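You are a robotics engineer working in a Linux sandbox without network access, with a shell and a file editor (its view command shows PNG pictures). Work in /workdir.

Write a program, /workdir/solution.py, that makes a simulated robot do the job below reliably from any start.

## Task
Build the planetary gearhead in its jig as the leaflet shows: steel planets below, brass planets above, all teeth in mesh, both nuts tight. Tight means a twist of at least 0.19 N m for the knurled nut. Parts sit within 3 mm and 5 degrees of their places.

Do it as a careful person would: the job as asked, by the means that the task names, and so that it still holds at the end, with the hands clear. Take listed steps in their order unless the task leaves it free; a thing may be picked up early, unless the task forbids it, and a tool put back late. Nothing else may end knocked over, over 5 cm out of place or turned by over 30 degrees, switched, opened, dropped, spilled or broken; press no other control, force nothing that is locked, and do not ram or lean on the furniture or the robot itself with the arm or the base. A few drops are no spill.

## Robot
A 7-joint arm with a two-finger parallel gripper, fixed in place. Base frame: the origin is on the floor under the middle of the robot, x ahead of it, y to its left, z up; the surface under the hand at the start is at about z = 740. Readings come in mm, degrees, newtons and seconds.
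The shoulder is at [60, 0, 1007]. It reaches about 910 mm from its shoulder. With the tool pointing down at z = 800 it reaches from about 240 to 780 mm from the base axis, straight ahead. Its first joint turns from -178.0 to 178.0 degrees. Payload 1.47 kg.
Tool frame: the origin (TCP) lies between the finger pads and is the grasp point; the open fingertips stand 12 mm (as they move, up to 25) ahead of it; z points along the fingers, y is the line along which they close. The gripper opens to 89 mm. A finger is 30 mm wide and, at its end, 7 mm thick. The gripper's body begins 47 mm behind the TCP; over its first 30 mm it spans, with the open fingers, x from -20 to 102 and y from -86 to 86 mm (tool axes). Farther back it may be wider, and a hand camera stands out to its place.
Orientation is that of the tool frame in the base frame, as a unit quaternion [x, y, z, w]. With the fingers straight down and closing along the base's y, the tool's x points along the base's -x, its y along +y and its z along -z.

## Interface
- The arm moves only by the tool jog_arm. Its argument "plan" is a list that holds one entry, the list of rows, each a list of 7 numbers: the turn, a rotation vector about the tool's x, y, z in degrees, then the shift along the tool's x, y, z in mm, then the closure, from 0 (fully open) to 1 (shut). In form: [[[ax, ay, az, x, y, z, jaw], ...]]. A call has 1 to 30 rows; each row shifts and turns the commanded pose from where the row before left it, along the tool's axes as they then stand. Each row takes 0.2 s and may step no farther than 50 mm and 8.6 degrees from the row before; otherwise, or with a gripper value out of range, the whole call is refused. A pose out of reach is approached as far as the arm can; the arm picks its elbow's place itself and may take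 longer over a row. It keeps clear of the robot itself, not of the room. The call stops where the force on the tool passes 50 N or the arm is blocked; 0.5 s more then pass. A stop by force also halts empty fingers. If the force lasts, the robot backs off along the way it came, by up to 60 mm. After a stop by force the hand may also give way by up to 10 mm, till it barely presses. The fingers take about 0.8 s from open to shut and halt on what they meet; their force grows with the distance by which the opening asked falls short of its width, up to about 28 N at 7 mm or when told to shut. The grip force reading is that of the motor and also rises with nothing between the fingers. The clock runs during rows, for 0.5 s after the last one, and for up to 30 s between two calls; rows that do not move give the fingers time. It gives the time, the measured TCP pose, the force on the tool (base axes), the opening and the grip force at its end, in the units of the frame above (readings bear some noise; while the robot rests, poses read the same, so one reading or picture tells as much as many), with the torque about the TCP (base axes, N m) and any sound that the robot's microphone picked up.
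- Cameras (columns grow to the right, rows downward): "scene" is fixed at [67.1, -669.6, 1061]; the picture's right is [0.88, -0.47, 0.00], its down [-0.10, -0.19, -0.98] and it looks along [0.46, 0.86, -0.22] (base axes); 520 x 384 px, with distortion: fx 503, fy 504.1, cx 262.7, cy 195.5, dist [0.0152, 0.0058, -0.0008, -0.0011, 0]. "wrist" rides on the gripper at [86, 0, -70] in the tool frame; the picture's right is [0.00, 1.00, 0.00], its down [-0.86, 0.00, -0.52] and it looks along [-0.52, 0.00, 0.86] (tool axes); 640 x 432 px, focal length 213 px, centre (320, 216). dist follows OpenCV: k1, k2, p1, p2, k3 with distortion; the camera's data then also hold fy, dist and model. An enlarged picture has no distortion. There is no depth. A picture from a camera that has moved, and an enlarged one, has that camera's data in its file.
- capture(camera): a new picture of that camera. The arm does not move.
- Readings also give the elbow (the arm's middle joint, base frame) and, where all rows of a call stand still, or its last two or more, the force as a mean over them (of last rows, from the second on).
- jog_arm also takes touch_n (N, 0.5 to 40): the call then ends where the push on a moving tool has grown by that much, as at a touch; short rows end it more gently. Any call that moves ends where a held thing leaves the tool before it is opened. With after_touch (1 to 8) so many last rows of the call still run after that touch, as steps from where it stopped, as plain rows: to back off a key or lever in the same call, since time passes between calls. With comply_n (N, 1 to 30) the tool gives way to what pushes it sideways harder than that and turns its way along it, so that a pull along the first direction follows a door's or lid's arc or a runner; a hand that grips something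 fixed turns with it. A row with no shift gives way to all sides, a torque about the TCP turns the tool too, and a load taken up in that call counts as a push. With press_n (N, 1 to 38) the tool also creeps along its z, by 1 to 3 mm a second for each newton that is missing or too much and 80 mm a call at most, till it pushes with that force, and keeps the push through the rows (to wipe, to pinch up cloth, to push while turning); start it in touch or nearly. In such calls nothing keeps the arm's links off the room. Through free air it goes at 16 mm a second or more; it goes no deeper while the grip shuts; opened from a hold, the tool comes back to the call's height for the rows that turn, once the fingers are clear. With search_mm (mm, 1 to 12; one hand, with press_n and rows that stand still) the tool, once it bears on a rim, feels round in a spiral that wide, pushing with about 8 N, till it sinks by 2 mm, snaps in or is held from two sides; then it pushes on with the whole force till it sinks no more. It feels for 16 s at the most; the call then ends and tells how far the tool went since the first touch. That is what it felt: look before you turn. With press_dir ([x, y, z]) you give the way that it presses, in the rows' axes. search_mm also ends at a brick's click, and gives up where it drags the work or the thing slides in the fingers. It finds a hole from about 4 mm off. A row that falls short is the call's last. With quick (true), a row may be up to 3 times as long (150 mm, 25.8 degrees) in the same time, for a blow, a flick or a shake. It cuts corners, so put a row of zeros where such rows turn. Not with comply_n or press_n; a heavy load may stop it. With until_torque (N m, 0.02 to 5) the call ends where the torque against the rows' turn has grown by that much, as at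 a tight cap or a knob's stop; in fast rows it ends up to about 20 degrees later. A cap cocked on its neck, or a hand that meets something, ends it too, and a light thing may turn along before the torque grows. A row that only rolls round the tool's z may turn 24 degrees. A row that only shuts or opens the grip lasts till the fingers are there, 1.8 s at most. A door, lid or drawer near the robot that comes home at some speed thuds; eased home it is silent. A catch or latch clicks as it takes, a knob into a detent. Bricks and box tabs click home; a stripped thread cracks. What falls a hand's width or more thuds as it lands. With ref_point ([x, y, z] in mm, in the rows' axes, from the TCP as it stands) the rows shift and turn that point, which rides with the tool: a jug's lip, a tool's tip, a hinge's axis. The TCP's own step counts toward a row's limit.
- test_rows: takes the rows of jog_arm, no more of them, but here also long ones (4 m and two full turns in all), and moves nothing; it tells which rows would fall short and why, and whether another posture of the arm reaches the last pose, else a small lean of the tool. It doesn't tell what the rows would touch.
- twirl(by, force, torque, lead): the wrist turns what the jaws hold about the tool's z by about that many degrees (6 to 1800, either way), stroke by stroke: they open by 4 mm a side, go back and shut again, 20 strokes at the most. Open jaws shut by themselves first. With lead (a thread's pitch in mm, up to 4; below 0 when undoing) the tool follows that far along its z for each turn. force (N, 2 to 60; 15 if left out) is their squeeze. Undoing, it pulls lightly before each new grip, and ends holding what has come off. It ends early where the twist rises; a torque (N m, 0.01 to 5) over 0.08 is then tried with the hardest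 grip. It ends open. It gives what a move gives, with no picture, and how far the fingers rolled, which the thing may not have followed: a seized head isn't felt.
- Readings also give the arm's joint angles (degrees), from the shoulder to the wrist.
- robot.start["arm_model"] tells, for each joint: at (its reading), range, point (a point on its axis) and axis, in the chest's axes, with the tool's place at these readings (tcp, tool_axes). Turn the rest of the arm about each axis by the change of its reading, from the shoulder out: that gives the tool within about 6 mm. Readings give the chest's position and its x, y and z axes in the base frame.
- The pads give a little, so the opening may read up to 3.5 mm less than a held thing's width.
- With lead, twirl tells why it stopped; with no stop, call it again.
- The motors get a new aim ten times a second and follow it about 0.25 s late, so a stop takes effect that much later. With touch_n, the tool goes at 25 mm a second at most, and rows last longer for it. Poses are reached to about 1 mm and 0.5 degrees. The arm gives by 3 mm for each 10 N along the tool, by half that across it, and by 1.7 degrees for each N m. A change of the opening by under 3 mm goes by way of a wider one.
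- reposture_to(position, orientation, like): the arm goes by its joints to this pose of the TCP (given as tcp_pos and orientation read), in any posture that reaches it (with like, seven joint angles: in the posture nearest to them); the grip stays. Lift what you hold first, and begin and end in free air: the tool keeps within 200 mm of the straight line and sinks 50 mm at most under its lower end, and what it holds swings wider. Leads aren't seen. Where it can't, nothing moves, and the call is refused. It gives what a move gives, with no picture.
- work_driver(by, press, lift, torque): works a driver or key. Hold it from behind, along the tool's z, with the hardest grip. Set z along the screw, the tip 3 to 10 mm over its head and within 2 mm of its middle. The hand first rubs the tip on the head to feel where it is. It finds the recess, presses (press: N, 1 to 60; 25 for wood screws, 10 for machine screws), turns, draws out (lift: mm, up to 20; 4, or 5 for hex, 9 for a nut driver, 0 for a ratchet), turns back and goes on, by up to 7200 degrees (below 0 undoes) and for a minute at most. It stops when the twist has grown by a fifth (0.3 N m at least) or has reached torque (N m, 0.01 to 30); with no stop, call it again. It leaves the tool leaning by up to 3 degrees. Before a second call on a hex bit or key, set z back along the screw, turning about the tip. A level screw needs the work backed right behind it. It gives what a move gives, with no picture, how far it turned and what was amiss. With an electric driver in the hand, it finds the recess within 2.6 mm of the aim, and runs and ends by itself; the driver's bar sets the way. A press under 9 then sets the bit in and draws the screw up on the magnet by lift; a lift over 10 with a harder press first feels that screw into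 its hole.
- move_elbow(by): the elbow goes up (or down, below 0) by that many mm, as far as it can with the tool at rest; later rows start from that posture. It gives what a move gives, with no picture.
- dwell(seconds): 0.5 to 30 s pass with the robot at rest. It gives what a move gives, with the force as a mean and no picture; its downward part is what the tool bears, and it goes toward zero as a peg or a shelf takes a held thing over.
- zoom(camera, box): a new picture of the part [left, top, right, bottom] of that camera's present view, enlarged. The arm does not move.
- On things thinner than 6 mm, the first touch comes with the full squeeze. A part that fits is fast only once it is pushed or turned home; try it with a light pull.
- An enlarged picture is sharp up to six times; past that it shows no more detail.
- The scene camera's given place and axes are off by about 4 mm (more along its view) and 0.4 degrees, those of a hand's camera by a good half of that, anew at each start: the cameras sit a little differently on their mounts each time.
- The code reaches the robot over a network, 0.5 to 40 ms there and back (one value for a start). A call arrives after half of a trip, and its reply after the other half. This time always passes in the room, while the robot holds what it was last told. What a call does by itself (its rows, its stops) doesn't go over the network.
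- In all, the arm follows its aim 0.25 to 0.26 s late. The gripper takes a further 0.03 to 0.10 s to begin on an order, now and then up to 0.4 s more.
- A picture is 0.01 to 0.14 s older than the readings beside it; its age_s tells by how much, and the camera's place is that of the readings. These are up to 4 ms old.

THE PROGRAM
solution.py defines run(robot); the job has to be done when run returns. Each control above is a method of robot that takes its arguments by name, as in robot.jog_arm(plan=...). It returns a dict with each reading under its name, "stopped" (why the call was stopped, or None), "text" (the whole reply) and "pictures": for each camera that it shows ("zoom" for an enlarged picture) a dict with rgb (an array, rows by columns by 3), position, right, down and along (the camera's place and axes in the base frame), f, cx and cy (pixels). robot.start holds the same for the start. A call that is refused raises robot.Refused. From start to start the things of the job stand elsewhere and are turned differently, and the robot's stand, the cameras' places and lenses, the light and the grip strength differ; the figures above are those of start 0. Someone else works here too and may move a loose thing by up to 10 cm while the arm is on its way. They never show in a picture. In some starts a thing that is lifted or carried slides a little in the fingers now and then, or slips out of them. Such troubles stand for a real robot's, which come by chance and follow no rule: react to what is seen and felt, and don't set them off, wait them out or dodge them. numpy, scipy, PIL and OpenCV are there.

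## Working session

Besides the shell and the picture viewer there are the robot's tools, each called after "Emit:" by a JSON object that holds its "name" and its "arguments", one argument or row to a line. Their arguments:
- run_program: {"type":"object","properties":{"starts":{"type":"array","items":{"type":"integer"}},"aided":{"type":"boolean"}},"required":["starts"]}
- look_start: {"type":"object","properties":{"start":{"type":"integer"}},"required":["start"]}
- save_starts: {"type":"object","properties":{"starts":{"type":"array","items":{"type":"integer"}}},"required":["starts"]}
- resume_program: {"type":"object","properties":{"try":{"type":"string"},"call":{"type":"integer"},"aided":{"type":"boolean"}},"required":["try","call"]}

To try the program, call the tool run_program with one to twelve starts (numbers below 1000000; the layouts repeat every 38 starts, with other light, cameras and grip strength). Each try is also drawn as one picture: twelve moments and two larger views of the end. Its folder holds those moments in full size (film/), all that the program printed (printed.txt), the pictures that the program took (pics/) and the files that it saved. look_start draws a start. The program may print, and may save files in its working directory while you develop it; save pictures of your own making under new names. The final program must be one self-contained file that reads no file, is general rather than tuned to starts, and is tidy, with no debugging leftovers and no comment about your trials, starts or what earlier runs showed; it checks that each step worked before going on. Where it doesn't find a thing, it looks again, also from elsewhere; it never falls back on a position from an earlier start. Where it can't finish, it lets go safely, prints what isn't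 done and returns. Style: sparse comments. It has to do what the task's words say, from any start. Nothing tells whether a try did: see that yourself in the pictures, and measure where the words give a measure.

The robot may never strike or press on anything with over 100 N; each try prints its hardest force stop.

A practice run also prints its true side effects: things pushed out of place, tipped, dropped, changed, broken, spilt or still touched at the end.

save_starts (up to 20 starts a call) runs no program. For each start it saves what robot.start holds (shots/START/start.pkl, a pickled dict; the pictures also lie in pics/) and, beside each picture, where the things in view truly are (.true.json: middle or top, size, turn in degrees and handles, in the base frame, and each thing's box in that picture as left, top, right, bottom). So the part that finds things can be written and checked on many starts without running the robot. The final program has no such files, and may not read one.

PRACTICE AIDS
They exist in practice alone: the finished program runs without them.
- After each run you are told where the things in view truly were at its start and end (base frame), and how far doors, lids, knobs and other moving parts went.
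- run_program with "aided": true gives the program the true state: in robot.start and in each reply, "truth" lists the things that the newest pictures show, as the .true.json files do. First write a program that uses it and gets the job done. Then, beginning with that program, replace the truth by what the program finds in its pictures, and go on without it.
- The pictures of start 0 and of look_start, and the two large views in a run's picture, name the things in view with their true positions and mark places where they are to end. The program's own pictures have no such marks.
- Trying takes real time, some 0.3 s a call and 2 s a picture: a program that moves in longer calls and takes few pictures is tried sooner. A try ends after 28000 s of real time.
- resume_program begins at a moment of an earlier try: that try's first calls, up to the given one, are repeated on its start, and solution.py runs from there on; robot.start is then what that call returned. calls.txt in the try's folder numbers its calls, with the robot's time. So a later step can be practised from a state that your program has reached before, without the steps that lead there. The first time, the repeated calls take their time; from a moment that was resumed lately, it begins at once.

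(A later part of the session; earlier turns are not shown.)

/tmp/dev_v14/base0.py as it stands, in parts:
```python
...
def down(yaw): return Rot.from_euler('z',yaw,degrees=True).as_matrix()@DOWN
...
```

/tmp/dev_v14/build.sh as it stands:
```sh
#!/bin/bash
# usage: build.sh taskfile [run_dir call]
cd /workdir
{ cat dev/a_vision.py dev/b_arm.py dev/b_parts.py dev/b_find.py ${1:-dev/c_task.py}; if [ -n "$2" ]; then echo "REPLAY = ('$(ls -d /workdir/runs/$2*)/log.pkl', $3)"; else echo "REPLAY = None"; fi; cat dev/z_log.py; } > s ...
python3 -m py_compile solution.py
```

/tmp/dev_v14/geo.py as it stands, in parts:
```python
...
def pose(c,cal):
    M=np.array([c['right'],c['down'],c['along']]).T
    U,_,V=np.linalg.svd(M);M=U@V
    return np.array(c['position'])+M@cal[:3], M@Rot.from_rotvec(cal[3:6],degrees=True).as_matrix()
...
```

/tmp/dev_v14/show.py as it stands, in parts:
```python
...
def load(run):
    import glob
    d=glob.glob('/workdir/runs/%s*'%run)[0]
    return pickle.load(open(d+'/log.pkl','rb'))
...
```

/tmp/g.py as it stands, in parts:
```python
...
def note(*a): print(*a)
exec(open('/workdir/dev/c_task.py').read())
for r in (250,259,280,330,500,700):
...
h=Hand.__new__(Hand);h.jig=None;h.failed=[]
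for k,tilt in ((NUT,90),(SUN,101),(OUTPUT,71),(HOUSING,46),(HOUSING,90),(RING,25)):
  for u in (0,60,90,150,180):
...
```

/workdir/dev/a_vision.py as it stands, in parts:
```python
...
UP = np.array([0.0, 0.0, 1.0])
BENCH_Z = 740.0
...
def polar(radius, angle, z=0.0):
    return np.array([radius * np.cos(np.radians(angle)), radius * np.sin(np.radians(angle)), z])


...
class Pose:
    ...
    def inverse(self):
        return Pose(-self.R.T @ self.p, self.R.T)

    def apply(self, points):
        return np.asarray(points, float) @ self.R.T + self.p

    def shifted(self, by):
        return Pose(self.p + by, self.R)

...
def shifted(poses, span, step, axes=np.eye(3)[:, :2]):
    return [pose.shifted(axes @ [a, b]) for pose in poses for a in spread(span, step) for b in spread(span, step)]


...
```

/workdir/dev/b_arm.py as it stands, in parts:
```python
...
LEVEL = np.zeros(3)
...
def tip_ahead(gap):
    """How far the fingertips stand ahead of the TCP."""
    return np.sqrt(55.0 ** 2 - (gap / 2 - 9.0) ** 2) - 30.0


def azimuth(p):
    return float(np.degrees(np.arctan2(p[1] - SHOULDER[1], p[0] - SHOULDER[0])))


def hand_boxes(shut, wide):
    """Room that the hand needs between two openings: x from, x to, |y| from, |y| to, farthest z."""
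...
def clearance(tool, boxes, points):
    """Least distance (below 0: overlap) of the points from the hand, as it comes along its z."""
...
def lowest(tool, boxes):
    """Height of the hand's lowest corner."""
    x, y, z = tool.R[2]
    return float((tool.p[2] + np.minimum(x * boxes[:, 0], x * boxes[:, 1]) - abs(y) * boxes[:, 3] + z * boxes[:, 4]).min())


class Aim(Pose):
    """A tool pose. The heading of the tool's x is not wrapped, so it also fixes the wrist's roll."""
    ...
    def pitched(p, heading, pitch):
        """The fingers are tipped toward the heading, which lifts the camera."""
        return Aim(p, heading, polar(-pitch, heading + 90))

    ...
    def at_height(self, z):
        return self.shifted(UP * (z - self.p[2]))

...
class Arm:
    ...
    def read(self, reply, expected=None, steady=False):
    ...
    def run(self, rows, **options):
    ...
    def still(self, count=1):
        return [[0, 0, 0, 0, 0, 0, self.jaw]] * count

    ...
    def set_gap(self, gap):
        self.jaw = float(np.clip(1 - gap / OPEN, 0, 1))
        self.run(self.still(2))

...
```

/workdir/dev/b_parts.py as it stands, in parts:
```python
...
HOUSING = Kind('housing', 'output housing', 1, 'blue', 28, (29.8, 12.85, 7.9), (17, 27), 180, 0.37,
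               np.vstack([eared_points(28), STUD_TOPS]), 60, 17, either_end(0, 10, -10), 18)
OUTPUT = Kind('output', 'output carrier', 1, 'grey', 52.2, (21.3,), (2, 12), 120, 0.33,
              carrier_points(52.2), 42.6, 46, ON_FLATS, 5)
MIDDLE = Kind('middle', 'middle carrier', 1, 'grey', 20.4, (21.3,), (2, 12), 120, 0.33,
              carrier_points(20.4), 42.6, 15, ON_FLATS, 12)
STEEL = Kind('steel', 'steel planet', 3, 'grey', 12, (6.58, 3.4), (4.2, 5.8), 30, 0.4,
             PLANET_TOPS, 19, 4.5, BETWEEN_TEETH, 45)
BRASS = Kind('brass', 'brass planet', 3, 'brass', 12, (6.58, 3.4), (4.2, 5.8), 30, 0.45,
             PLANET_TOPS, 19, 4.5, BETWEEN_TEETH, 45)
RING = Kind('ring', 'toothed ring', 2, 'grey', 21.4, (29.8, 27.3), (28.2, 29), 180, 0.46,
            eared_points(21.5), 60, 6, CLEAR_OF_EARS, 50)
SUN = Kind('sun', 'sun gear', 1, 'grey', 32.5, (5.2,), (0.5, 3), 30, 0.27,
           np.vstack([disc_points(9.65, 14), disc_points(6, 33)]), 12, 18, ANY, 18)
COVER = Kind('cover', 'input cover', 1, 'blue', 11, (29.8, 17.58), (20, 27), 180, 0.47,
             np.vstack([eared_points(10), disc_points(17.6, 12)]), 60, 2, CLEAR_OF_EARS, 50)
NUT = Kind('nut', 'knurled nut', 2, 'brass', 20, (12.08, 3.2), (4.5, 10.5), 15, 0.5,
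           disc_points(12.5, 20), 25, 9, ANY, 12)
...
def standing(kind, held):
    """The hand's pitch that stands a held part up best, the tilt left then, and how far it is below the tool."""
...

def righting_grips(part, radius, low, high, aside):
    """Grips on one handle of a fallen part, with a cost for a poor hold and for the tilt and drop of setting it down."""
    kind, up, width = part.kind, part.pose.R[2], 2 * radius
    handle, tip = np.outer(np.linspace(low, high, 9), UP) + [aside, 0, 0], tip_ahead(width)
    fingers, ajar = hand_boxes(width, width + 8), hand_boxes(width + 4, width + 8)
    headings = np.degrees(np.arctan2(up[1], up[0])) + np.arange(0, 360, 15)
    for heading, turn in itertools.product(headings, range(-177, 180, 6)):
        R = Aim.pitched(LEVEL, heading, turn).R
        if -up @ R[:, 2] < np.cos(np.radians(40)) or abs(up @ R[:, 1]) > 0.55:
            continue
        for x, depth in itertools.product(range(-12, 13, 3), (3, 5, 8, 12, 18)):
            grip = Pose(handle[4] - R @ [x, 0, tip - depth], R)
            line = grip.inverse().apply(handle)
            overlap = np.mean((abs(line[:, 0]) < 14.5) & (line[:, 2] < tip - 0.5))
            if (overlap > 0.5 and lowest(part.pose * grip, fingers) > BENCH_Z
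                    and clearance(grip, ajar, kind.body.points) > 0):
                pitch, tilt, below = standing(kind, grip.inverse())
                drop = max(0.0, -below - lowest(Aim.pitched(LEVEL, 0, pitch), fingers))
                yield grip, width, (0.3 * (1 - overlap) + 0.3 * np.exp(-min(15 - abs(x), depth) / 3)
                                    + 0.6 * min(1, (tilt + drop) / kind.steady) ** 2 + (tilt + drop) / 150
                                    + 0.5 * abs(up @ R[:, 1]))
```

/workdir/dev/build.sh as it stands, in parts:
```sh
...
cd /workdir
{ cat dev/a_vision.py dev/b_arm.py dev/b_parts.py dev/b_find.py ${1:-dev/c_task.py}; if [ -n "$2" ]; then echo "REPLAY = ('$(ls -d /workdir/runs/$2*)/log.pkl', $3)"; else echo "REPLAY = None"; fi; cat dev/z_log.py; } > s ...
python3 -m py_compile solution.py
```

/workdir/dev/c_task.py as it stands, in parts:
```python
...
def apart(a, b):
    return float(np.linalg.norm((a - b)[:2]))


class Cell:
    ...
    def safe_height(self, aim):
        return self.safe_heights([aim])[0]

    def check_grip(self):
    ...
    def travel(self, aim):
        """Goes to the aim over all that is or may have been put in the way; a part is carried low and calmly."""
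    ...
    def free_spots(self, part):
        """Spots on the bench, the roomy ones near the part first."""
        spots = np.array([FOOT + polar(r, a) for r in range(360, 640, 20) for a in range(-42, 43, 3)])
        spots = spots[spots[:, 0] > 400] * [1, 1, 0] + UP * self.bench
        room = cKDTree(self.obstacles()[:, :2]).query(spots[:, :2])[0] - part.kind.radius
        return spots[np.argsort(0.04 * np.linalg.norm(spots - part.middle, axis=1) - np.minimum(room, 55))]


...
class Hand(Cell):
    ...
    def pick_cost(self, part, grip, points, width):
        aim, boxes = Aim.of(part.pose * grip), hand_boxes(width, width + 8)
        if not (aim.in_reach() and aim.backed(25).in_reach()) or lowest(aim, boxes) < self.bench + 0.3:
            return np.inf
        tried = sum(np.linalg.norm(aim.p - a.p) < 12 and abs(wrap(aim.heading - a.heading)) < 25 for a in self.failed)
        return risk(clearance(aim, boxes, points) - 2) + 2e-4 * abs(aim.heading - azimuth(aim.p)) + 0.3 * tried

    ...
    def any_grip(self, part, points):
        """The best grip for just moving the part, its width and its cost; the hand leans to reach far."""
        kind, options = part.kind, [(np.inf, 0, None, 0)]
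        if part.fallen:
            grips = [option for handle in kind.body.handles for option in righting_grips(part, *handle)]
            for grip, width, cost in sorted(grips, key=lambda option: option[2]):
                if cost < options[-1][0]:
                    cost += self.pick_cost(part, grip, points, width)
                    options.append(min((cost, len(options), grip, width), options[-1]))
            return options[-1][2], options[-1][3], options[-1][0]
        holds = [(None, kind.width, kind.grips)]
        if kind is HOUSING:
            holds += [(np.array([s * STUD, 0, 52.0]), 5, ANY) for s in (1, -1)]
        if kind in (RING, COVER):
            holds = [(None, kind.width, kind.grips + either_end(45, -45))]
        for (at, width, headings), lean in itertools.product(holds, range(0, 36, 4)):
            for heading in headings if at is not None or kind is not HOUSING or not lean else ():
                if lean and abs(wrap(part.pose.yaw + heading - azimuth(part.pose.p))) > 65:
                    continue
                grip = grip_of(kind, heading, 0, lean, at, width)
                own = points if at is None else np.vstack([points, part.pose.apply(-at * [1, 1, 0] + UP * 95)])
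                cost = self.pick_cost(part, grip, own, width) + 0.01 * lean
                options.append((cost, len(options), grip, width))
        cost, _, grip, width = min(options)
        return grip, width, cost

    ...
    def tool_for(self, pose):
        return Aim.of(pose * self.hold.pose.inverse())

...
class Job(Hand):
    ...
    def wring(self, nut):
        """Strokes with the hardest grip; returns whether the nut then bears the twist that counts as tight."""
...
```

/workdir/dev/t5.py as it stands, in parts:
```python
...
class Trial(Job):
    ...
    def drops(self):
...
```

```bash
cd /workdir; python3 - <<'E'
def sub(s,a,b,count=1):
    assert s.count(a)>=1,a
    return s.replace(a,b,count)
s=open('dev/b_parts.py').read()
i=s.index('def righting_grips')
s=s[:i]+'''def righting_grips(part, radius, low, high, aside):
    """Grips on one handle of a fallen part, with a cost for a poor hold and for the tilt and drop of setting it down."""
    kind, up, width = part.kind, part.pose.R[2], 2 * radius
    handle, tip = np.outer(np.linspace(low, high, 9), UP) + [aside, 0, 0], tip_ahead(width)
    fingers = hand_boxes(width, width + 8)
    spots = np.array([[x, 0, tip - depth] for x in range(-12, 13, 3) for depth in (3, 5, 8, 12, 18)])
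    at_edge = np.exp(-np.minimum(15 - abs(spots[:, 0]), tip - spots[:, 2]) / 3)
    headings = np.degrees(np.arctan2(up[1], up[0])) + np.arange(0, 360, 15)
    for heading, turn in itertools.product(headings, range(-177, 180, 6)):
        grip = Aim.pitched(handle[4], heading, turn)
        upward = up @ grip.R
        if -upward[2] < np.cos(np.radians(40)) or abs(upward[1]) > 0.55:
            continue
        lines = grip.inverse().apply(handle) + spots[:, None]
        overlap = np.mean((abs(lines[..., 0]) < 14.5) & (lines[..., 2] < tip - 0.5), axis=1)
        pitch, tilt, below = standing(kind, grip.inverse())
        hand = Aim.pitched(LEVEL, 0, pitch)
        upset = tilt + np.maximum(spots @ hand.R[2] - below - lowest(hand, fingers), 0)
        costs = (0.3 * (1 - overlap + at_edge) + 0.6 * np.minimum(upset / kind.steady, 1) ** 2 + upset / 150
                 + 0.5 * abs(upward[1]))
        for i in np.flatnonzero((overlap > 0.5) & (lowest(part.pose * grip, fingers) - spots @ upward > BENCH_Z)):
            yield grip * Pose(-spots[i]), width, costs[i]
'''
open('dev/b_parts.py','w').write(s)
s=open('dev/c_task.py').read()
s=sub(s,'''                if cost < options[-1][0]:
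                    cost += self.pick_cost(part, grip, points, width)
                    options.append(min((cost, len(options), grip, width), options[-1]))
''','''                if cost < options[-1][0]:
                    cost += self.pick_cost(part, grip, points, width)
                if cost < options[-1][0] and clearance(grip, hand_boxes(width + 4, width + 8), kind.body.points) > 0:
                    options.append((cost, len(options), grip, width))
''')
open('dev/c_task.py','w').write(s)
E
sed -i 's/((NUT,90),(SUN,101),(OUTPUT,71),(HOUSING,46),(HOUSING,90),(RING,25))/((NUT,90),(HOUSING,46),(HOUSING,90),(RING,25))/' /tmp/g.py; OMP_NUM_THREADS=1 timeout 200 python3 -u /tmp/g.py | tail -24
```

```text
nut 90 0 cost 0.09 head 0 lean 27 waist [-0.  0. -5.] low 1.0 pitch 62 left 1 drop 1.0 0.1s
nut 90 60 cost 0.10 head 60 lean 27 waist [-0. -0. -5.] low 1.0 pitch 62 left 1 drop 1.0 0.1s
nut 90 90 cost 0.10 head 90 lean 27 waist [-0.  0. -5.] low 1.0 pitch 62 left 1 drop 1.0 0.2s
nut 90 150 cost 0.78 head 150 lean 9 waist [-6. -0. -8.] low 1.1 pitch 62 left 19 drop -4.2 0.3s
nut 90 180 cost 0.92 head 0 lean 9 waist [ 3.  0. -8.] low 1.5 pitch -36 left 45 drop -1.5 0.3s
housing 46 0 cost 0.00 head -0 lean 37 waist [31.53 -0.   38.63] low 79.9 pitch 9 left 0 drop -51.6 0.9s
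housing 46 60 cost 0.01 head 60 lean 37 waist [11.78 34.64 35.5 ] low 53.9 pitch 9 left 0 drop -51.6 1.4s
housing 46 90 cost 0.02 head 90 lean 37 waist [-7.98 40.   32.37] low 39.5 pitch 9 left 0 drop -51.6 1.8s
housing 46 150 cost 0.01 head -30 lean 13 waist [ 56.83 -20.     5.91] low 26.9 pitch -33 left 0 drop -48.5 1.5s
housing 46 180 cost 0.00 head 0 lean 19 waist [-12.49   0.    45.6 ] low 81.4 pitch -27 left 0 drop -48.9 0.9s
housing 90 0 cost 0.00 head -0 lean 33 waist [-20.99  -0.    43.32] low 64.5 pitch 57 left 0 drop -49.4 0.6s
housing 90 60 cost 0.01 head 60 lean 39 waist [-27.05  34.64  29.64] low 27.2 pitch 51 left 0 drop -48.8 0.7s
housing 90 90 cost 0.02 head 90 lean 39 waist [-39.63  40.    14.1 ] low 6.1 pitch 51 left 0 drop -48.8 1.1s
housing 90 150 cost 0.43 head 150 lean 15 waist [-40.3  -20.    28.66] low 58.6 pitch 62 left 13 drop -60.2 1.7s
housing 90 180 cost 0.86 head 0 lean 15 waist [38.91  0.   33.84] low 66.4 pitch -36 left 39 drop -76.8 2.3s
ring 25 0 cost 0.02 head 0 lean 28 waist [  3.  -0. -12.] low 13.8 pitch -3 left 0 drop 1.9 0.3s
ring 25 60 cost 0.08 head 45 lean 22 waist [ -3.  -0. -12.] low 0.7 pitch 3 left 0 drop 1.9 0.6s
ring 25 90 cost 0.21 head -48 lean 18 waist [ 6.  0. -8.] low 2.1 pitch -21 left 0 drop -0.0 3.4s
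ring 25 150 cost 0.04 head -30 lean 10 waist [  3.  -0. -12.] low 14.0 pitch -15 left 0 drop 4.0 0.7s
ring 25 180 cost 0.04 head 0 lean 10 waist [  3.   0. -12.] low 15.0 pitch -15 left 0 drop 4.0 0.7s
360 [[56, 315, np.True_], [44, 294, np.True_], [64, 331, np.True_], [79, 368, np.True_]]
450 [[60, 399, np.True_], [49, 382, np.True_], [67, 412, np.True_], [82, 443, np.True_]]
550 [[67, 495, np.True_], [57, 481, np.True_], [73, 506, np.True_], [87, 531, np.True_]]
620 [[73, 562, np.True_], [65, 550, np.True_], [79, 572, np.True_], [92, 595, np.True_]]
```

```bash
cd /workdir; python3 - <<'E'
import json,glob
for s in range(20):
    f=glob.glob('shots/%d/pics/*scene*.true.json'%s)
    d=json.load(open(f[0]));d=d if isinstance(d,list) else d.get('things',d)
    print(s,[ (t['centre'][:2]) for t in d if 'jig' in t['name']],[ (t['centre'][:2]) for t in d if 'housing' in t['name']])
E
cat > dev/t6.py <<'E'
NAMES = {'output housing': HOUSING, 'output carrier': OUTPUT, 'middle carrier': MIDDLE, 'sun gear': SUN,
         'steel planet gear': STEEL, 'brass planet gear': BRASS, 'toothed ring': RING, 'input cover': COVER, 'knurled nut': NUT}
_Job = Job


class Job(_Job):
    def find_jig(self):
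        super().find_jig()
        key = min(DROPS, key=lambda k: apart(np.array(k), self.jig.p[:2]))
        self.drops = dict(DROPS[key]) if apart(np.array(key), self.jig.p[:2]) < 4 else {}
        self.rng = np.random.default_rng(int(self.jig.p[0]))
        note('DROPS', {k.name: v for k, v in self.drops.items()})

    def truth(self, kind, tag):
        seen = self.robot.capture(camera='scene')['truth']
        note('TRUTH', tag, kind.name, [(t['centre'], t['tilt']) for t in seen if NAMES.get(t['name']) is kind])

    def set_down(self):
        kind = self.part.kind
        super().set_down()
        self.truth(kind, 'set down')

    def insert(self, target, rise):
        arm, kind = self.arm, self.part.kind
        mode = self.drops.pop(kind, None)
        if mode:
            if mode == 'jig':
                aim = self.tool_for(target.shifted(polar(self.rng.uniform(15, 40), self.rng.uniform(0, 360))))
                aim = aim.at_height(self.safe_height(aim))
            else:
                site = self.free_spots(self.part)[0]
                aim = Aim.pitched(site, azimuth(site) + 90 * np.sign(arm.aim.heading - azimuth(site)), mode)
                aim = aim.at_height(self.safe_height(aim) + 35)
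            self.travel(aim)
            arm.set_gap(arm.gap + 15)
            arm.run(arm.still(3))
            arm.set_gap(0)
            self.truth(kind, 'dropped')
            self.check_grip()
        super().insert(target, rise)


E
```

```text
0 [] [[394.0, 302.0]]
1 [] [[711.0, 73.0]]
2 [] [[646.0, 222.0]]
3 [] [[417.0, 40.0]]
4 [] [[731.0, 92.0]]
5 [] [[650.0, 202.0]]
6 [] [[712.0, 275.0]]
7 [] [[447.0, 300.0]]
8 [] [[591.0, 447.0]]
9 [] [[764.0, 311.0]]
10 [] [[729.0, 372.0]]
11 [] [[360.0, -51.0]]
12 [] [[614.0, 184.0]]
13 [] [[732.0, 298.0]]
14 [] [[713.0, 220.0]]
15 [] [[611.0, 288.0]]
16 [] [[467.0, 39.0]]
17 [] [[474.0, 500.0]]
18 [] [[316.0, 72.0]]
19 [] [[553.0, 264.0]]
```

```bash
cd /workdir; python3 - <<'E'
s=open('dev/t6.py').read()
s=s.replace('''        key = min(DROPS, key=lambda k: apart(np.array(k), self.jig.p[:2]))
        self.drops = dict(DROPS[key]) if apart(np.array(key), self.jig.p[:2]) < 4 else {}
''','''        here = [p.pose.p[:2] for p in self.loose if p.kind is HOUSING][0]
        key = min(DROPS, key=lambda k: apart(np.array(k), here))
        self.drops = dict(DROPS[key]) if apart(np.array(key), here) < 8 else {}
''')
open('dev/t6.py','w').write(s)
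E
cat > /tmp/d.py <<'E'
DROPS = {(417, 40): {NUT: 60, STEEL: 'jig'}, (712, 275): {SUN: 50, BRASS: 'jig'},
         (467, 39): {OUTPUT: 45, STEEL: 60, NUT: 'jig'}, (553, 264): {MIDDLE: 60, RING: 'jig', BRASS: 60}}
E
cat dev/c_task.py dev/t6.py /tmp/d.py > /tmp/task.py; dev/build.sh /tmp/task.py; python3 dev/undef.py
```

```text
(no output)
```

Emit:
{"name": "run_program", "arguments": {
  "starts": [3,6,16,19],
  "aided": true
}}

```text
start 3: the program ran to its end; ended at 1451 s after 644 calls; force stops 0; side effects: none; picture: runs/017_start3/film.png
truly, at the start (base frame, mm): output housing middle [417.0, 40.0, 788.0], turned -151.0 degrees; output carrier middle [513.0, 404.0, 772.0], turned -102.0 degrees; middle carrier middle [586.0, 474.0, 756.0], turned -136.0 degrees; sun gear middle [667.0, 382.0, 756.0], turned 58.0 degrees; steel planet gear middle [390.0, -100.0, 746.0], turned 78.0 degrees; steel planet gear middle [534.0, -178.0, 746.0], turned 32.0 degrees; steel planet gear middle [628.0, 227.0, 746.0], turned -31.0 degrees; toothed ring middle [681.0, 73.0, 751.0], turned -94.0 degrees; brass planet gear middle [572.0, 12.0, 746.0], turned 137.0 degrees; brass planet gear middle [354.0, -167.0, 746.0], turned 104.0 degrees; brass planet gear middle [582.0, -26.0, 746.0], turned 89.0 degrees; toothed ring middle [683.0, -256.0, 751.0], turned -1.0 degrees; input cover middle [720.0, 259.0, 746.0], turned -70.0 degrees; knurled nut middle [626.0, -87.0, 750.0], turned -85.0 degrees; knurled nut middle [743.0, -34.0, 750.0], turned 115.0 degrees
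truly, at the end (base frame, mm): output housing middle [540.0, 99.0, 813.0], turned -90.0 degrees; sun gear middle [540.0, 100.0, 840.0], turned 49.0 degrees; toothed ring middle [540.0, 99.0, 805.0], turned -90.0 degrees; toothed ring middle [540.0, 100.0, 826.0], turned 90.0 degrees; input cover middle [540.0, 100.0, 843.0], turned -90.0 degrees; knurled nut middle [540.0, 139.0, 857.0], turned 44.0 degrees; knurled nut middle [540.0, 59.0, 857.0], turned 151.0 degrees; carrier stand middle [523.0, 321.0, 752.0], turned -100.0 degrees; leaflet middle [898.0, 78.0, 873.0], turned -85.0 degrees
12] before nut [ 607.91 -115.94  740.06] [-0.37 -0.6   0.  ] 2.02 fit 0.98
[517] gripped [ 0.11  0.83 -1.12] 25.0 [0.16 0.18 0.08]
[518] hold nut [ 0.51 -0.37  0.  ] 1.16
[521] hand nut [0.08 0.02 0.  ] [-0.03  0.11  0.01] crisp 0.95 gap 25.0
[522] above [-0.48  0.35  0.34] [ 0.1  -0.18  0.  ]
[523] insert nut 6.34 [-0.31  0.13  6.34] [-0.8  0.  -1.5]  the force on the tool changed by
[524] press {'comply_n': 1} 0.55 [-0.23  0.02  0.55] [-0.69 -0.16  3.71] 
[525] hand nut [0.12 0.04 0.  ] [-0.02  0.11  0.01] crisp 0.92 gap 25.0
[527] twirl [ 0.09 40.92 89.27] 38.1 ['fingers rolled: 1060.0', 'strokes: 7']
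[528] twirl [ 0.39 41.02 87.47] 38.1 ['fingers rolled: 890.0', 'strokes: 6']
[529] twirl [-0.11 38.72 87.07] 38.1 ['fingers rolled: 550.0', 'strokes: 8']
[530] twirl [-0.11 40.42 87.27] 38.1 ['fingers rolled: 602.0', 'strokes: 8', 'stopped: the twist at the wrist rose to the torque asked for']
[536] stock 2 [] nut 1.06
[536] plan nut 0.02 0.01 315 0 -30
[538] before nut [744.25 -34.43 740.61] [-0.44 -0.45  0.  ] 9.9 fit 1.0
[541] gripped [ 0.84 -0.05  0.83] 25.6 [-0.16  0.08  0.73]
[542] hold nut [ 0.6  -0.89  0.  ] 0.76
[545] hand nut [ 0.31  0.18 -0.  ] [-0.14 -0.05  0.01] crisp 1.21 gap 25.3
[546] above [ 0.39 -0.34 -0.31] [ 0.29 -0.14  0.  ]
[547] insert nut 1.69 [0.09 0.65 1.69] [-0.9  0.  -0.7]  the force on the tool changed by
[549] twirl [ -1.5  -39.28  92.67] 38.0 ['fingers rolled: 1070.0', 'strokes: 7']
[551] twirl [ -1.1  -39.48  87.67] 38.0 ['fingers rolled: 900.0', 'strokes: 6']
[552] twirl [ -0.2  -40.08  87.47] 38.0 ['fingers rolled: 199.0', 'strokes: 4', 'stopped: it turns too hard, or the strokes slip, at about 0.25 N m']
[558] inspect nut [-0.52  0.06 -5.17] yaw -0.38 tilt 0.49 fit 0.85
[570] wring 0 24.9 -47.8 [-0.03, -0.03, 0.13] 
[575] wring 1 24.9 -47.8 [-0.03, 0.0, 0.22] 
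[580] wring 2 24.5 -47.45 [-0.02, 0.0, 0.18] 
[585] wring 3 24.8 -47.8 [0.09, 0.05, 0.14] 
[590] wring 4 24.9 -47.65 [0.03, 0.0, 0.17] 
[597] wring 5 24.7 -47.77 [-0.06, 0.02, 0.19] 
[602] wring 6 24.9 -10.28 [0.03, 0.04, -0.12] stopped in row 3: the torque grew by the amount asked; the c
[608] inspect nut [ 0.06 -0.11 -5.29] yaw 13.47 tilt 1.34 fit 0.91
[617] wring 0 25.0 -47.73 [0.02, 0.01, 0.14] 
[624] wring 1 25.0 -47.72 [0.02, -0.05, 0.13] 
[631] wring 2 24.9 -47.74 [-0.03, -0.01, 0.1] 
[636] wring 3 24.8 -47.83 [0.02, -0.01, 0.16] 
[641] wring 4 24.7 -12.74 [-0.06, -0.01, -0.09] stopped in row 3: the torque grew by the amount asked; the c
real 2866 s, cpu 198

start 6: the program ran to its end; ended at 860 s after 405 calls; force stops 0; side effects: none; picture: runs/017_start6/film.png
truly, at the start (base frame, mm): output housing middle [712.0, 275.0, 788.0], turned -103.0 degrees; output carrier middle [538.0, 445.0, 772.0], turned -13.0 degrees; middle carrier middle [639.0, -8.0, 756.0], turned 62.0 degrees; sun gear middle [590.0, 404.0, 756.0], turned 81.0 degrees; steel planet gear middle [715.0, -19.0, 746.0], turned 82.0 degrees; steel planet gear middle [554.0, -99.0, 746.0], turned -148.0 degrees; steel planet gear middle [860.0, -23.0, 746.0], turned -13.0 degrees; toothed ring middle [410.0, -108.0, 751.0], turned -14.0 degrees; brass planet gear middle [562.0, -43.0, 746.0], turned 21.0 degrees; brass planet gear middle [759.0, -218.0, 746.0], turned -1.0 degrees; brass planet gear middle [442.0, 64.0, 746.0], turned 163.0 degrees; toothed ring middle [733.0, -135.0, 751.0], turned 3.0 degrees; input cover middle [483.0, 181.0, 746.0], turned 147.0 degrees; knurled nut middle [515.0, -269.0, 750.0], turned 91.0 degrees; knurled nut middle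 [778.0, 167.0, 750.0], turned -148.0 degrees
truly, at the end (base frame, mm): output housing middle [640.0, 100.0, 813.0], turned -90.0 degrees; output carrier middle [639.0, 100.0, 782.0], turned 23.0 degrees; middle carrier middle [639.0, 100.0, 819.0], turned 31.0 degrees; sun gear middle [590.0, 404.0, 756.0], turned 81.0 degrees; steel planet gear middle [629.0, 87.0, 809.0], turned 140.0 degrees; steel planet gear middle [633.0, 116.0, 809.0], turned -47.0 degrees; steel planet gear middle [656.0, 98.0, 808.0], turned -77.0 degrees; toothed ring middle [410.0, -108.0, 751.0], turned -14.0 degrees; brass planet gear middle [603.0, 76.0, 754.0], turned 90.0 degrees; brass planet gear middle [759.0, -218.0, 746.0], turned -1.0 degrees; brass planet gear middle [442.0, 64.0, 746.0], turned 163.0 degrees; toothed ring middle [639.0, 100.0, 805.0], turned -90.0 degrees; input cover middle [483.0, 181.0, 746.0], turned 147.0 degrees; knurled nut middle [515.0, -269.0, 750.0], turned 91.0 degrees; knurled nut middle [778.0, 167.0, 750.0], turned -148.0 degrees; carrier stand middle [615.0, 295.0, 752.0], turned -90.0 degrees
ra 1.05 nut 0.91 cov 0.81
[341] unwound [-4.3, -5.4, 0.0, 112.3, -0.1, 73.2, 54.9]
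[343] scan brass [422.17 -56.66 752.2 ] 27.64 [422.17 -56.66 758.2 ] tilt 0.0 fit 0.0
[351] scan brass [640.07  99.51 835.23] 52 [653.17  60.25 806.75] tilt 79.08 fit 0.62
[351] make room brass 18.36 -9.12 [ 27.23 -17.69   0.  ] [-12.   0.  22.] (np.float64(-36.0), np.float64(27.0), np.float64(20.03263602183712)) 18.6
[353] before brass [657.02  58.1  805.61] [-2.04 -2.24 -0.  ] -2.46 fit 0.16
[353] TROUBLE Trouble('the brass planet is no longer where it was') 
[358] stage [-1.27 -0.66 29.01] yaw -90.61 tilt 0.35 fit 0.5
[362] stock 8 ['brass'] bra 0.95
[370] scan brass [640.07  99.51 835.18] 52 [652.07 134.49 806.82] tilt 81.49 fit 0.64
[370] make room brass 20.65 2.39 [-30.32  10.38   0.  ] [ 9.  0. 22.] (np.float64(62.0), np.float64(25.0), np.float64(11.463574734705999)) 18.6
[372] before brass [657.42 131.92 805.93] [-0.59 -2.66 -0.  ] -0.25 fit 0.16
[372] TROUBLE Trouble('the brass planet is no longer where it was') 
[377] unwound [5.0, -5.6, -0.7, 112.7, 0.0, 72.9, -87.9]
[379] stage [-0.78  0.4  29.01] yaw -89.87 tilt 0.25 fit 0.52
[383] stock 8 ['brass'] bra 0.94 nut 0.94 cov 0.82
[391] scan brass [426.   -56.83 752.2 ] 27.64 [426.   -56.83 758.2 ] tilt 0.0 fit 0.0
[395] unwound [11.6, -5.5, 1.7, 112.6, 0.2, 73.1, 71.9]
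[401] scan brass [640.07  99.51 835.13] 52 [653.26 135.48 810.05] tilt 85.93 fit 0.62
[401] make room brass 10.25 4.91 [-29.16 -11.89   0.  ] [-12.  -0.  22.] (np.float64(-36.0), np.float64(39.0), np.float64(21.017317748649347)) 18.6
[403] before brass [661.12 134.79 809.63] [ 1.87 -0.67  0.  ] 0.42 fit 0.17
[403] TROUBLE Trouble('the brass planet is no longer where it was') 
[404] Traceback (most recent call last):
  File "solution.py", line 1896, in run
    job.build()
    ~~~~~~~~~^^
  File "solution.py", line 1880, in build
    self.stage(self.put(MIDDLE, self.middle_pose, 17), BRASS)
    ~~~~~~~~~~^^^^^^^^^^^^^^^^^^^^^^^^^^^^^^^^^^^^^^^^^^^^^^^
  File "solution.py", line 1801, in stage
    self.planets[i] = self.put(kind, lambda: self.pin_pose(i), 16, 4)
                      ~~~~~~~~^^^^^^^^^^^^^^^^^^^^^^^^^^^^^^^^^^^^^^^
  File "solution.py", line 1787, in put
    raise Lost(f'the {kind.label} is not in its place')
<run_path>.Lost: the brass planet is not in its place

Not finished: the brass planet is not in its place. Not built in: brass planet, toothed ring, sun gear, input cover, knurled nut. The nuts may not be tight.
real 1464 s, cpu 465

start 16: the program ran to its end; ended at 1378 s after 679 calls; force stops 0; side effects: none; picture: runs/017_start16/film.png
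truly, at the start (base frame, mm): output housing middle [467.0, 39.0, 788.0], turned -157.0 degrees; output carrier middle [671.0, 350.0, 772.0], turned 127.0 degrees; middle carrier middle [736.0, 244.0, 756.0], turned -15.0 degrees; sun gear middle [501.0, 131.0, 756.0], turned -127.0 degrees; steel planet gear middle [713.0, -146.0, 746.0], turned 142.0 degrees; steel planet gear middle [597.0, -312.0, 746.0], turned 40.0 degrees; steel planet gear middle [525.0, -297.0, 746.0], turned -78.0 degrees; toothed ring middle [600.0, -116.0, 751.0], turned -90.0 degrees; brass planet gear middle [670.0, -68.0, 746.0], turned -129.0 degrees; brass planet gear middle [383.0, 11.0, 746.0], turned -81.0 degrees; brass planet gear middle [462.0, -142.0, 746.0], turned -144.0 degrees; toothed ring middle [690.0, -254.0, 751.0], turned -72.0 degrees; input cover middle [724.0, 89.0, 746.0], turned 115.0 degrees; knurled nut middle [749.0, -48.0, 750.0], turned -124.0 degrees; knurled nut middle [670.0, -348.0, 750.0], turned 41.0 degrees; carrier stand middle [632.0, 283.0, 752.0], turned -80.0 degrees
truly, at the end (base frame, mm): output housing middle [590.0, 51.0, 813.0], turned -90.0 degrees; sun gear middle [590.0, 51.0, 840.0], turned -160.0 degrees; toothed ring middle [590.0, 51.0, 805.0], turned 90.0 degrees; toothed ring middle [590.0, 51.0, 826.0], turned -90.0 degrees; input cover middle [590.0, 51.0, 843.0], turned -90.0 degrees; knurled nut middle [590.0, 91.0, 857.0], turned -36.0 degrees; knurled nut middle [590.0, 11.0, 857.0], turned 36.0 degrees; carrier stand middle [632.0, 283.0, 752.0], turned -80.0 degrees; leaflet middle [890.0, 148.0, 873.0], turned -90.0 degrees
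4 -0.57  0.  ] 1.01
[554] TROUBLE Trouble('the knurled nut slipped out of the fingers') 
[559] stock 3 [] nut 0.99
[563] stock 3 [] nut 0.88
[563] plan nut 0.01 0.0 15 0 270
[565] before nut [509.98 151.09 740.32] [-0.81 -0.13  0.  ] -5.92 fit 0.95
[568] gripped [ 0.07 -0.08 -0.02] 24.8 [-0.26 -0.07  0.14]
[569] hold nut [ 0.4  -0.23  0.  ] 0.96
[572] hand nut [ 0.05 -0.02  0.  ] [0.03 0.17 0.01] crisp 1.11 gap 24.8
[573] above [-0.44  0.09 -0.26] [-0.29  0.35  0.  ]
[574] insert nut 6.64 [0.21 0.29 6.64] [-0.9  0.3  0. ]  the force on the tool changed by
[575] press {'comply_n': 1} 0.04 [-0.89  0.01  0.04] [-1.43 -0.71  3.5 ] 
[576] hand nut [ 0.07 -0.02  0.  ] [-0.01  0.21  0.01] crisp 1.15 gap 24.8
[578] twirl [-0.12 39.07 89.03] 37.7 ['fingers rolled: 1070.0', 'strokes: 7']
[579] twirl [ 0.48 39.27 87.03] 37.7 ['fingers rolled: 900.0', 'strokes: 6']
[580] twirl [ 0.18 39.07 86.93] 37.7 ['fingers rolled: 207.0', 'strokes: 5', 'stopped: the twist at the wrist rose to the torque asked for']
[586] stock 2 [] nut 0.91
[586] plan nut 0.01 0.0 330 0 -60
[588] before nut [ 670.48 -348.23  740.32] [-0.39 -0.18  0.  ] 7.43 fit 0.95
[591] gripped [ 0.08 -0.26  0.28] 24.8 [ 0.48 -0.13 -0.16]
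[592] hold nut [-0.04 -0.27  0.  ] 1.07
[595] hand nut [0.02 0.01 0.  ] [-0.    0.06  0.01] crisp 1.01 gap 24.8
[596] above [ 0.03  0.17 -0.68] [-0.08 -0.02  0.  ]
[597] insert nut -0.18 [-0.19 -0.18 -0.18] [-1.2  0.2  0. ]  the force on the tool changed by
[599] twirl [ -0.32 -40.53  90.13] 37.4 ['fingers rolled: 1060.0', 'strokes: 7']
[600] twirl [ -0.72 -41.13  87.83] 37.4 ['fingers rolled: 900.0', 'strokes: 6']
[601] twirl [ -0.92 -40.83  87.33] 37.4 ['fingers rolled: 242.0', 'strokes: 4', 'stopped: the twist at the wrist rose to the torque asked for']
[607] inspect nut [-0.48 -1.   -5.87] yaw 2.94 tilt 0.25 fit 0.92
[616] wring 0 24.7 -47.79 [-0.02, 0.01, 0.16] 
[621] wring 1 24.7 -47.78 [-0.07, 0.0, 0.29] 
[628] wring 2 24.9 -47.79 [0.02, -0.02, 0.2] 
[634] wring 3 24.9 -47.84 [0.01, 0.05, 0.18] 
[640] wring 4 25.1 -8.06 [-0.01, 0.01, -0.12] stopped in row 3: the torque grew by the amount asked; the c
[646] inspect nut [ 0.23  0.29 -5.49] yaw 2.3 tilt 0.2 fit 0.77
[654] wring 0 24.6 -47.61 [-0.01, -0.01, 0.2] 
[659] wring 1 25.0 -48.08 [0.01, 0.0, 0.17] 
[664] wring 2 24.7 -47.81 [0.01, 0.0, 0.19] 
[669] wring 3 24.7 -47.73 [0.02, 0.02, 0.19] 
[676] wring 4 24.7 -19.26 [-0.09, 0.01, -0.08] stopped in row 4: the torque grew by the amount asked; the c
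real 2530 s, cpu 265

start 19: the program ran to its end; ended at 1592 s after 743 calls; force stops 0; side effects: none; picture: runs/017_start19/film.png
truly, at the start (base frame, mm): output housing middle [553.0, 264.0, 788.0], turned 88.0 degrees; output carrier middle [648.0, 170.0, 772.0], turned 16.0 degrees; middle carrier middle [491.0, 15.0, 756.0], turned -24.0 degrees; sun gear middle [820.0, 108.0, 756.0], turned 27.0 degrees; steel planet gear middle [561.0, -234.0, 746.0], turned -96.0 degrees; steel planet gear middle [564.0, -303.0, 746.0], turned 86.0 degrees; steel planet gear middle [552.0, -353.0, 746.0], turned -135.0 degrees; toothed ring middle [706.0, -240.0, 751.0], turned -80.0 degrees; brass planet gear middle [525.0, -71.0, 746.0], turned -18.0 degrees; brass planet gear middle [522.0, -175.0, 746.0], turned 130.0 degrees; brass planet gear middle [578.0, -115.0, 746.0], turned 147.0 degrees; toothed ring middle [442.0, -279.0, 751.0], turned -174.0 degrees; input cover middle [774.0, -9.0, 746.0], turned -69.0 degrees; knurled nut middle [445.0, -178.0, 750.0], turned -29.0 degrees; knurled nut middle [786.0, -95.0, 750.0], turned -95.0 degrees; carrier stand middle [621.0, 92.0, 752.0], turned -96.0 degrees
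truly, at the end (base frame, mm): output housing middle [640.0, -101.0, 813.0], turned -91.0 degrees; sun gear middle [640.0, -101.0, 840.0], turned 115.0 degrees; toothed ring middle [640.0, -101.0, 805.0], turned -90.0 degrees; toothed ring middle [640.0, -101.0, 826.0], turned 90.0 degrees; input cover middle [640.0, -101.0, 843.0], turned -90.0 degrees; knurled nut middle [640.0, -61.0, 857.0], turned -59.0 degrees; knurled nut middle [640.0, -141.0, 857.0], turned -141.0 degrees; carrier stand middle [621.0, 92.0, 752.0], turned -96.0 degrees
68 -0.  ] 1.2 fit 1.05
[586] gripped [ 0.   -0.29  0.19] 24.7 [-0.12  0.28  0.29]
[587] hold nut [0.03 0.23 0.  ] 1.12
[590] hand nut [0.02 0.01 0.  ] [-0.    0.06  0.01] crisp 0.98 gap 24.7
[591] above [-0.32  0.36  0.3 ] [-0.06  0.09  0.  ]
[592] insert nut -0.29 [-0.5   0.61 -0.29] [-0.2  0.9  0.1]  the force on the tool changed by
[594] twirl [ -0.21 -39.82  90.47] 37.9 ['fingers rolled: 1080.0', 'strokes: 7']
[595] twirl [ -1.31 -38.82  88.67] 37.9 ['fingers rolled: 900.0', 'strokes: 6']
[598] twirl [ -0.31 -38.92  86.67] 37.9 ['fingers rolled: 229.0', 'strokes: 4', 'stopped: it turns too hard, or the strokes slip, at about 0.24 N m']
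[604] stock 2 [] nut 0.99
[604] plan nut 0.01 0.0 330 0 -255
[606] before nut [ 444.03 -176.79  739.84] [-0.68  0.39  0.  ] -9.48 fit 0.97
[609] gripped [ 0.16 -0.16  0.39] 24.8 [-0.04  0.17  0.21]
[610] hold nut [-0.17  0.13  0.  ] 1.07
[613] hand nut [0.02 0.04 0.  ] [-0.16  0.05  0.01] crisp 1.0 gap 24.8
[616] above [-0.17 -0.06 -0.22] [ 0.24  0.13 -0.  ]
[617] insert nut -0.42 [-0.14  0.54 -0.42] [-0.8  0.6  0. ]  the force on the tool changed by
[619] twirl [-0.3  40.37 90.27] 37.9 ['fingers rolled: 1080.0', 'strokes: 7']
[620] twirl [ 0.2  40.97 88.87] 37.9 ['fingers rolled: 900.0', 'strokes: 6']
[623] twirl [-0.3  41.27 85.97] 37.6 ['fingers rolled: 440.0', 'strokes: 7']
[625] twirl [ 0.2  40.87 88.57] 38.1 ['fingers rolled: 488.0', 'strokes: 8']
[634] inspect nut [ 0.57  0.1  -4.82] yaw -19.95 tilt 0.25 fit 0.74
[638] inspect nut [ 0.25  0.59 -5.15] yaw -5.59 tilt 0.75 fit 0.83
[647] wring 0 25.0 -47.63 [0.0, 0.01, 0.12] 
[652] wring 1 24.7 -47.67 [0.02, -0.01, 0.17] 
[658] wring 2 24.7 -47.96 [-0.02, 0.02, 0.02] 
[663] wring 3 24.6 -47.52 [0.02, -0.03, 0.17] 
[669] wring 4 24.8 -47.82 [0.03, 0.02, 0.2] 
[676] wring 5 24.8 -16.97 [-0.02, -0.01, -0.09] stopped in row 4: the torque grew by the amount asked; the c
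[682] inspect nut [ 0.58 -0.28 -4.96] yaw 9.56 tilt 0.7 fit 0.8
[690] wring 0 24.8 -47.88 [0.03, -0.01, 0.07] 
[697] wring 1 25.2 -47.25 [0.05, 0.01, 0.11] 
[702] wring 2 25.0 -47.87 [0.04, -0.01, 0.13] 
[707] wring 3 25.0 -47.9 [0.02, -0.03, 0.08] 
[714] wring 4 24.7 -48.04 [-0.04, 0.03, 0.06] 
[719] wring 5 25.0 -48.03 [0.07, -0.09, 0.08] 
[725] wring 6 24.7 -47.64 [0.03, -0.03, 0.12] 
[730] wring 7 25.0 -48.03 [0.02, 0.01, 0.08] 
[735] wring 8 24.5 -47.42 [0.11, -0.06, 0.11] 
[740] wring 9 24.8 -42.39 [-0.02, 0.0, -0.07] stopped in row 8: the torque grew by the amount asked; the c
real 3888 s, cpu 1008
```

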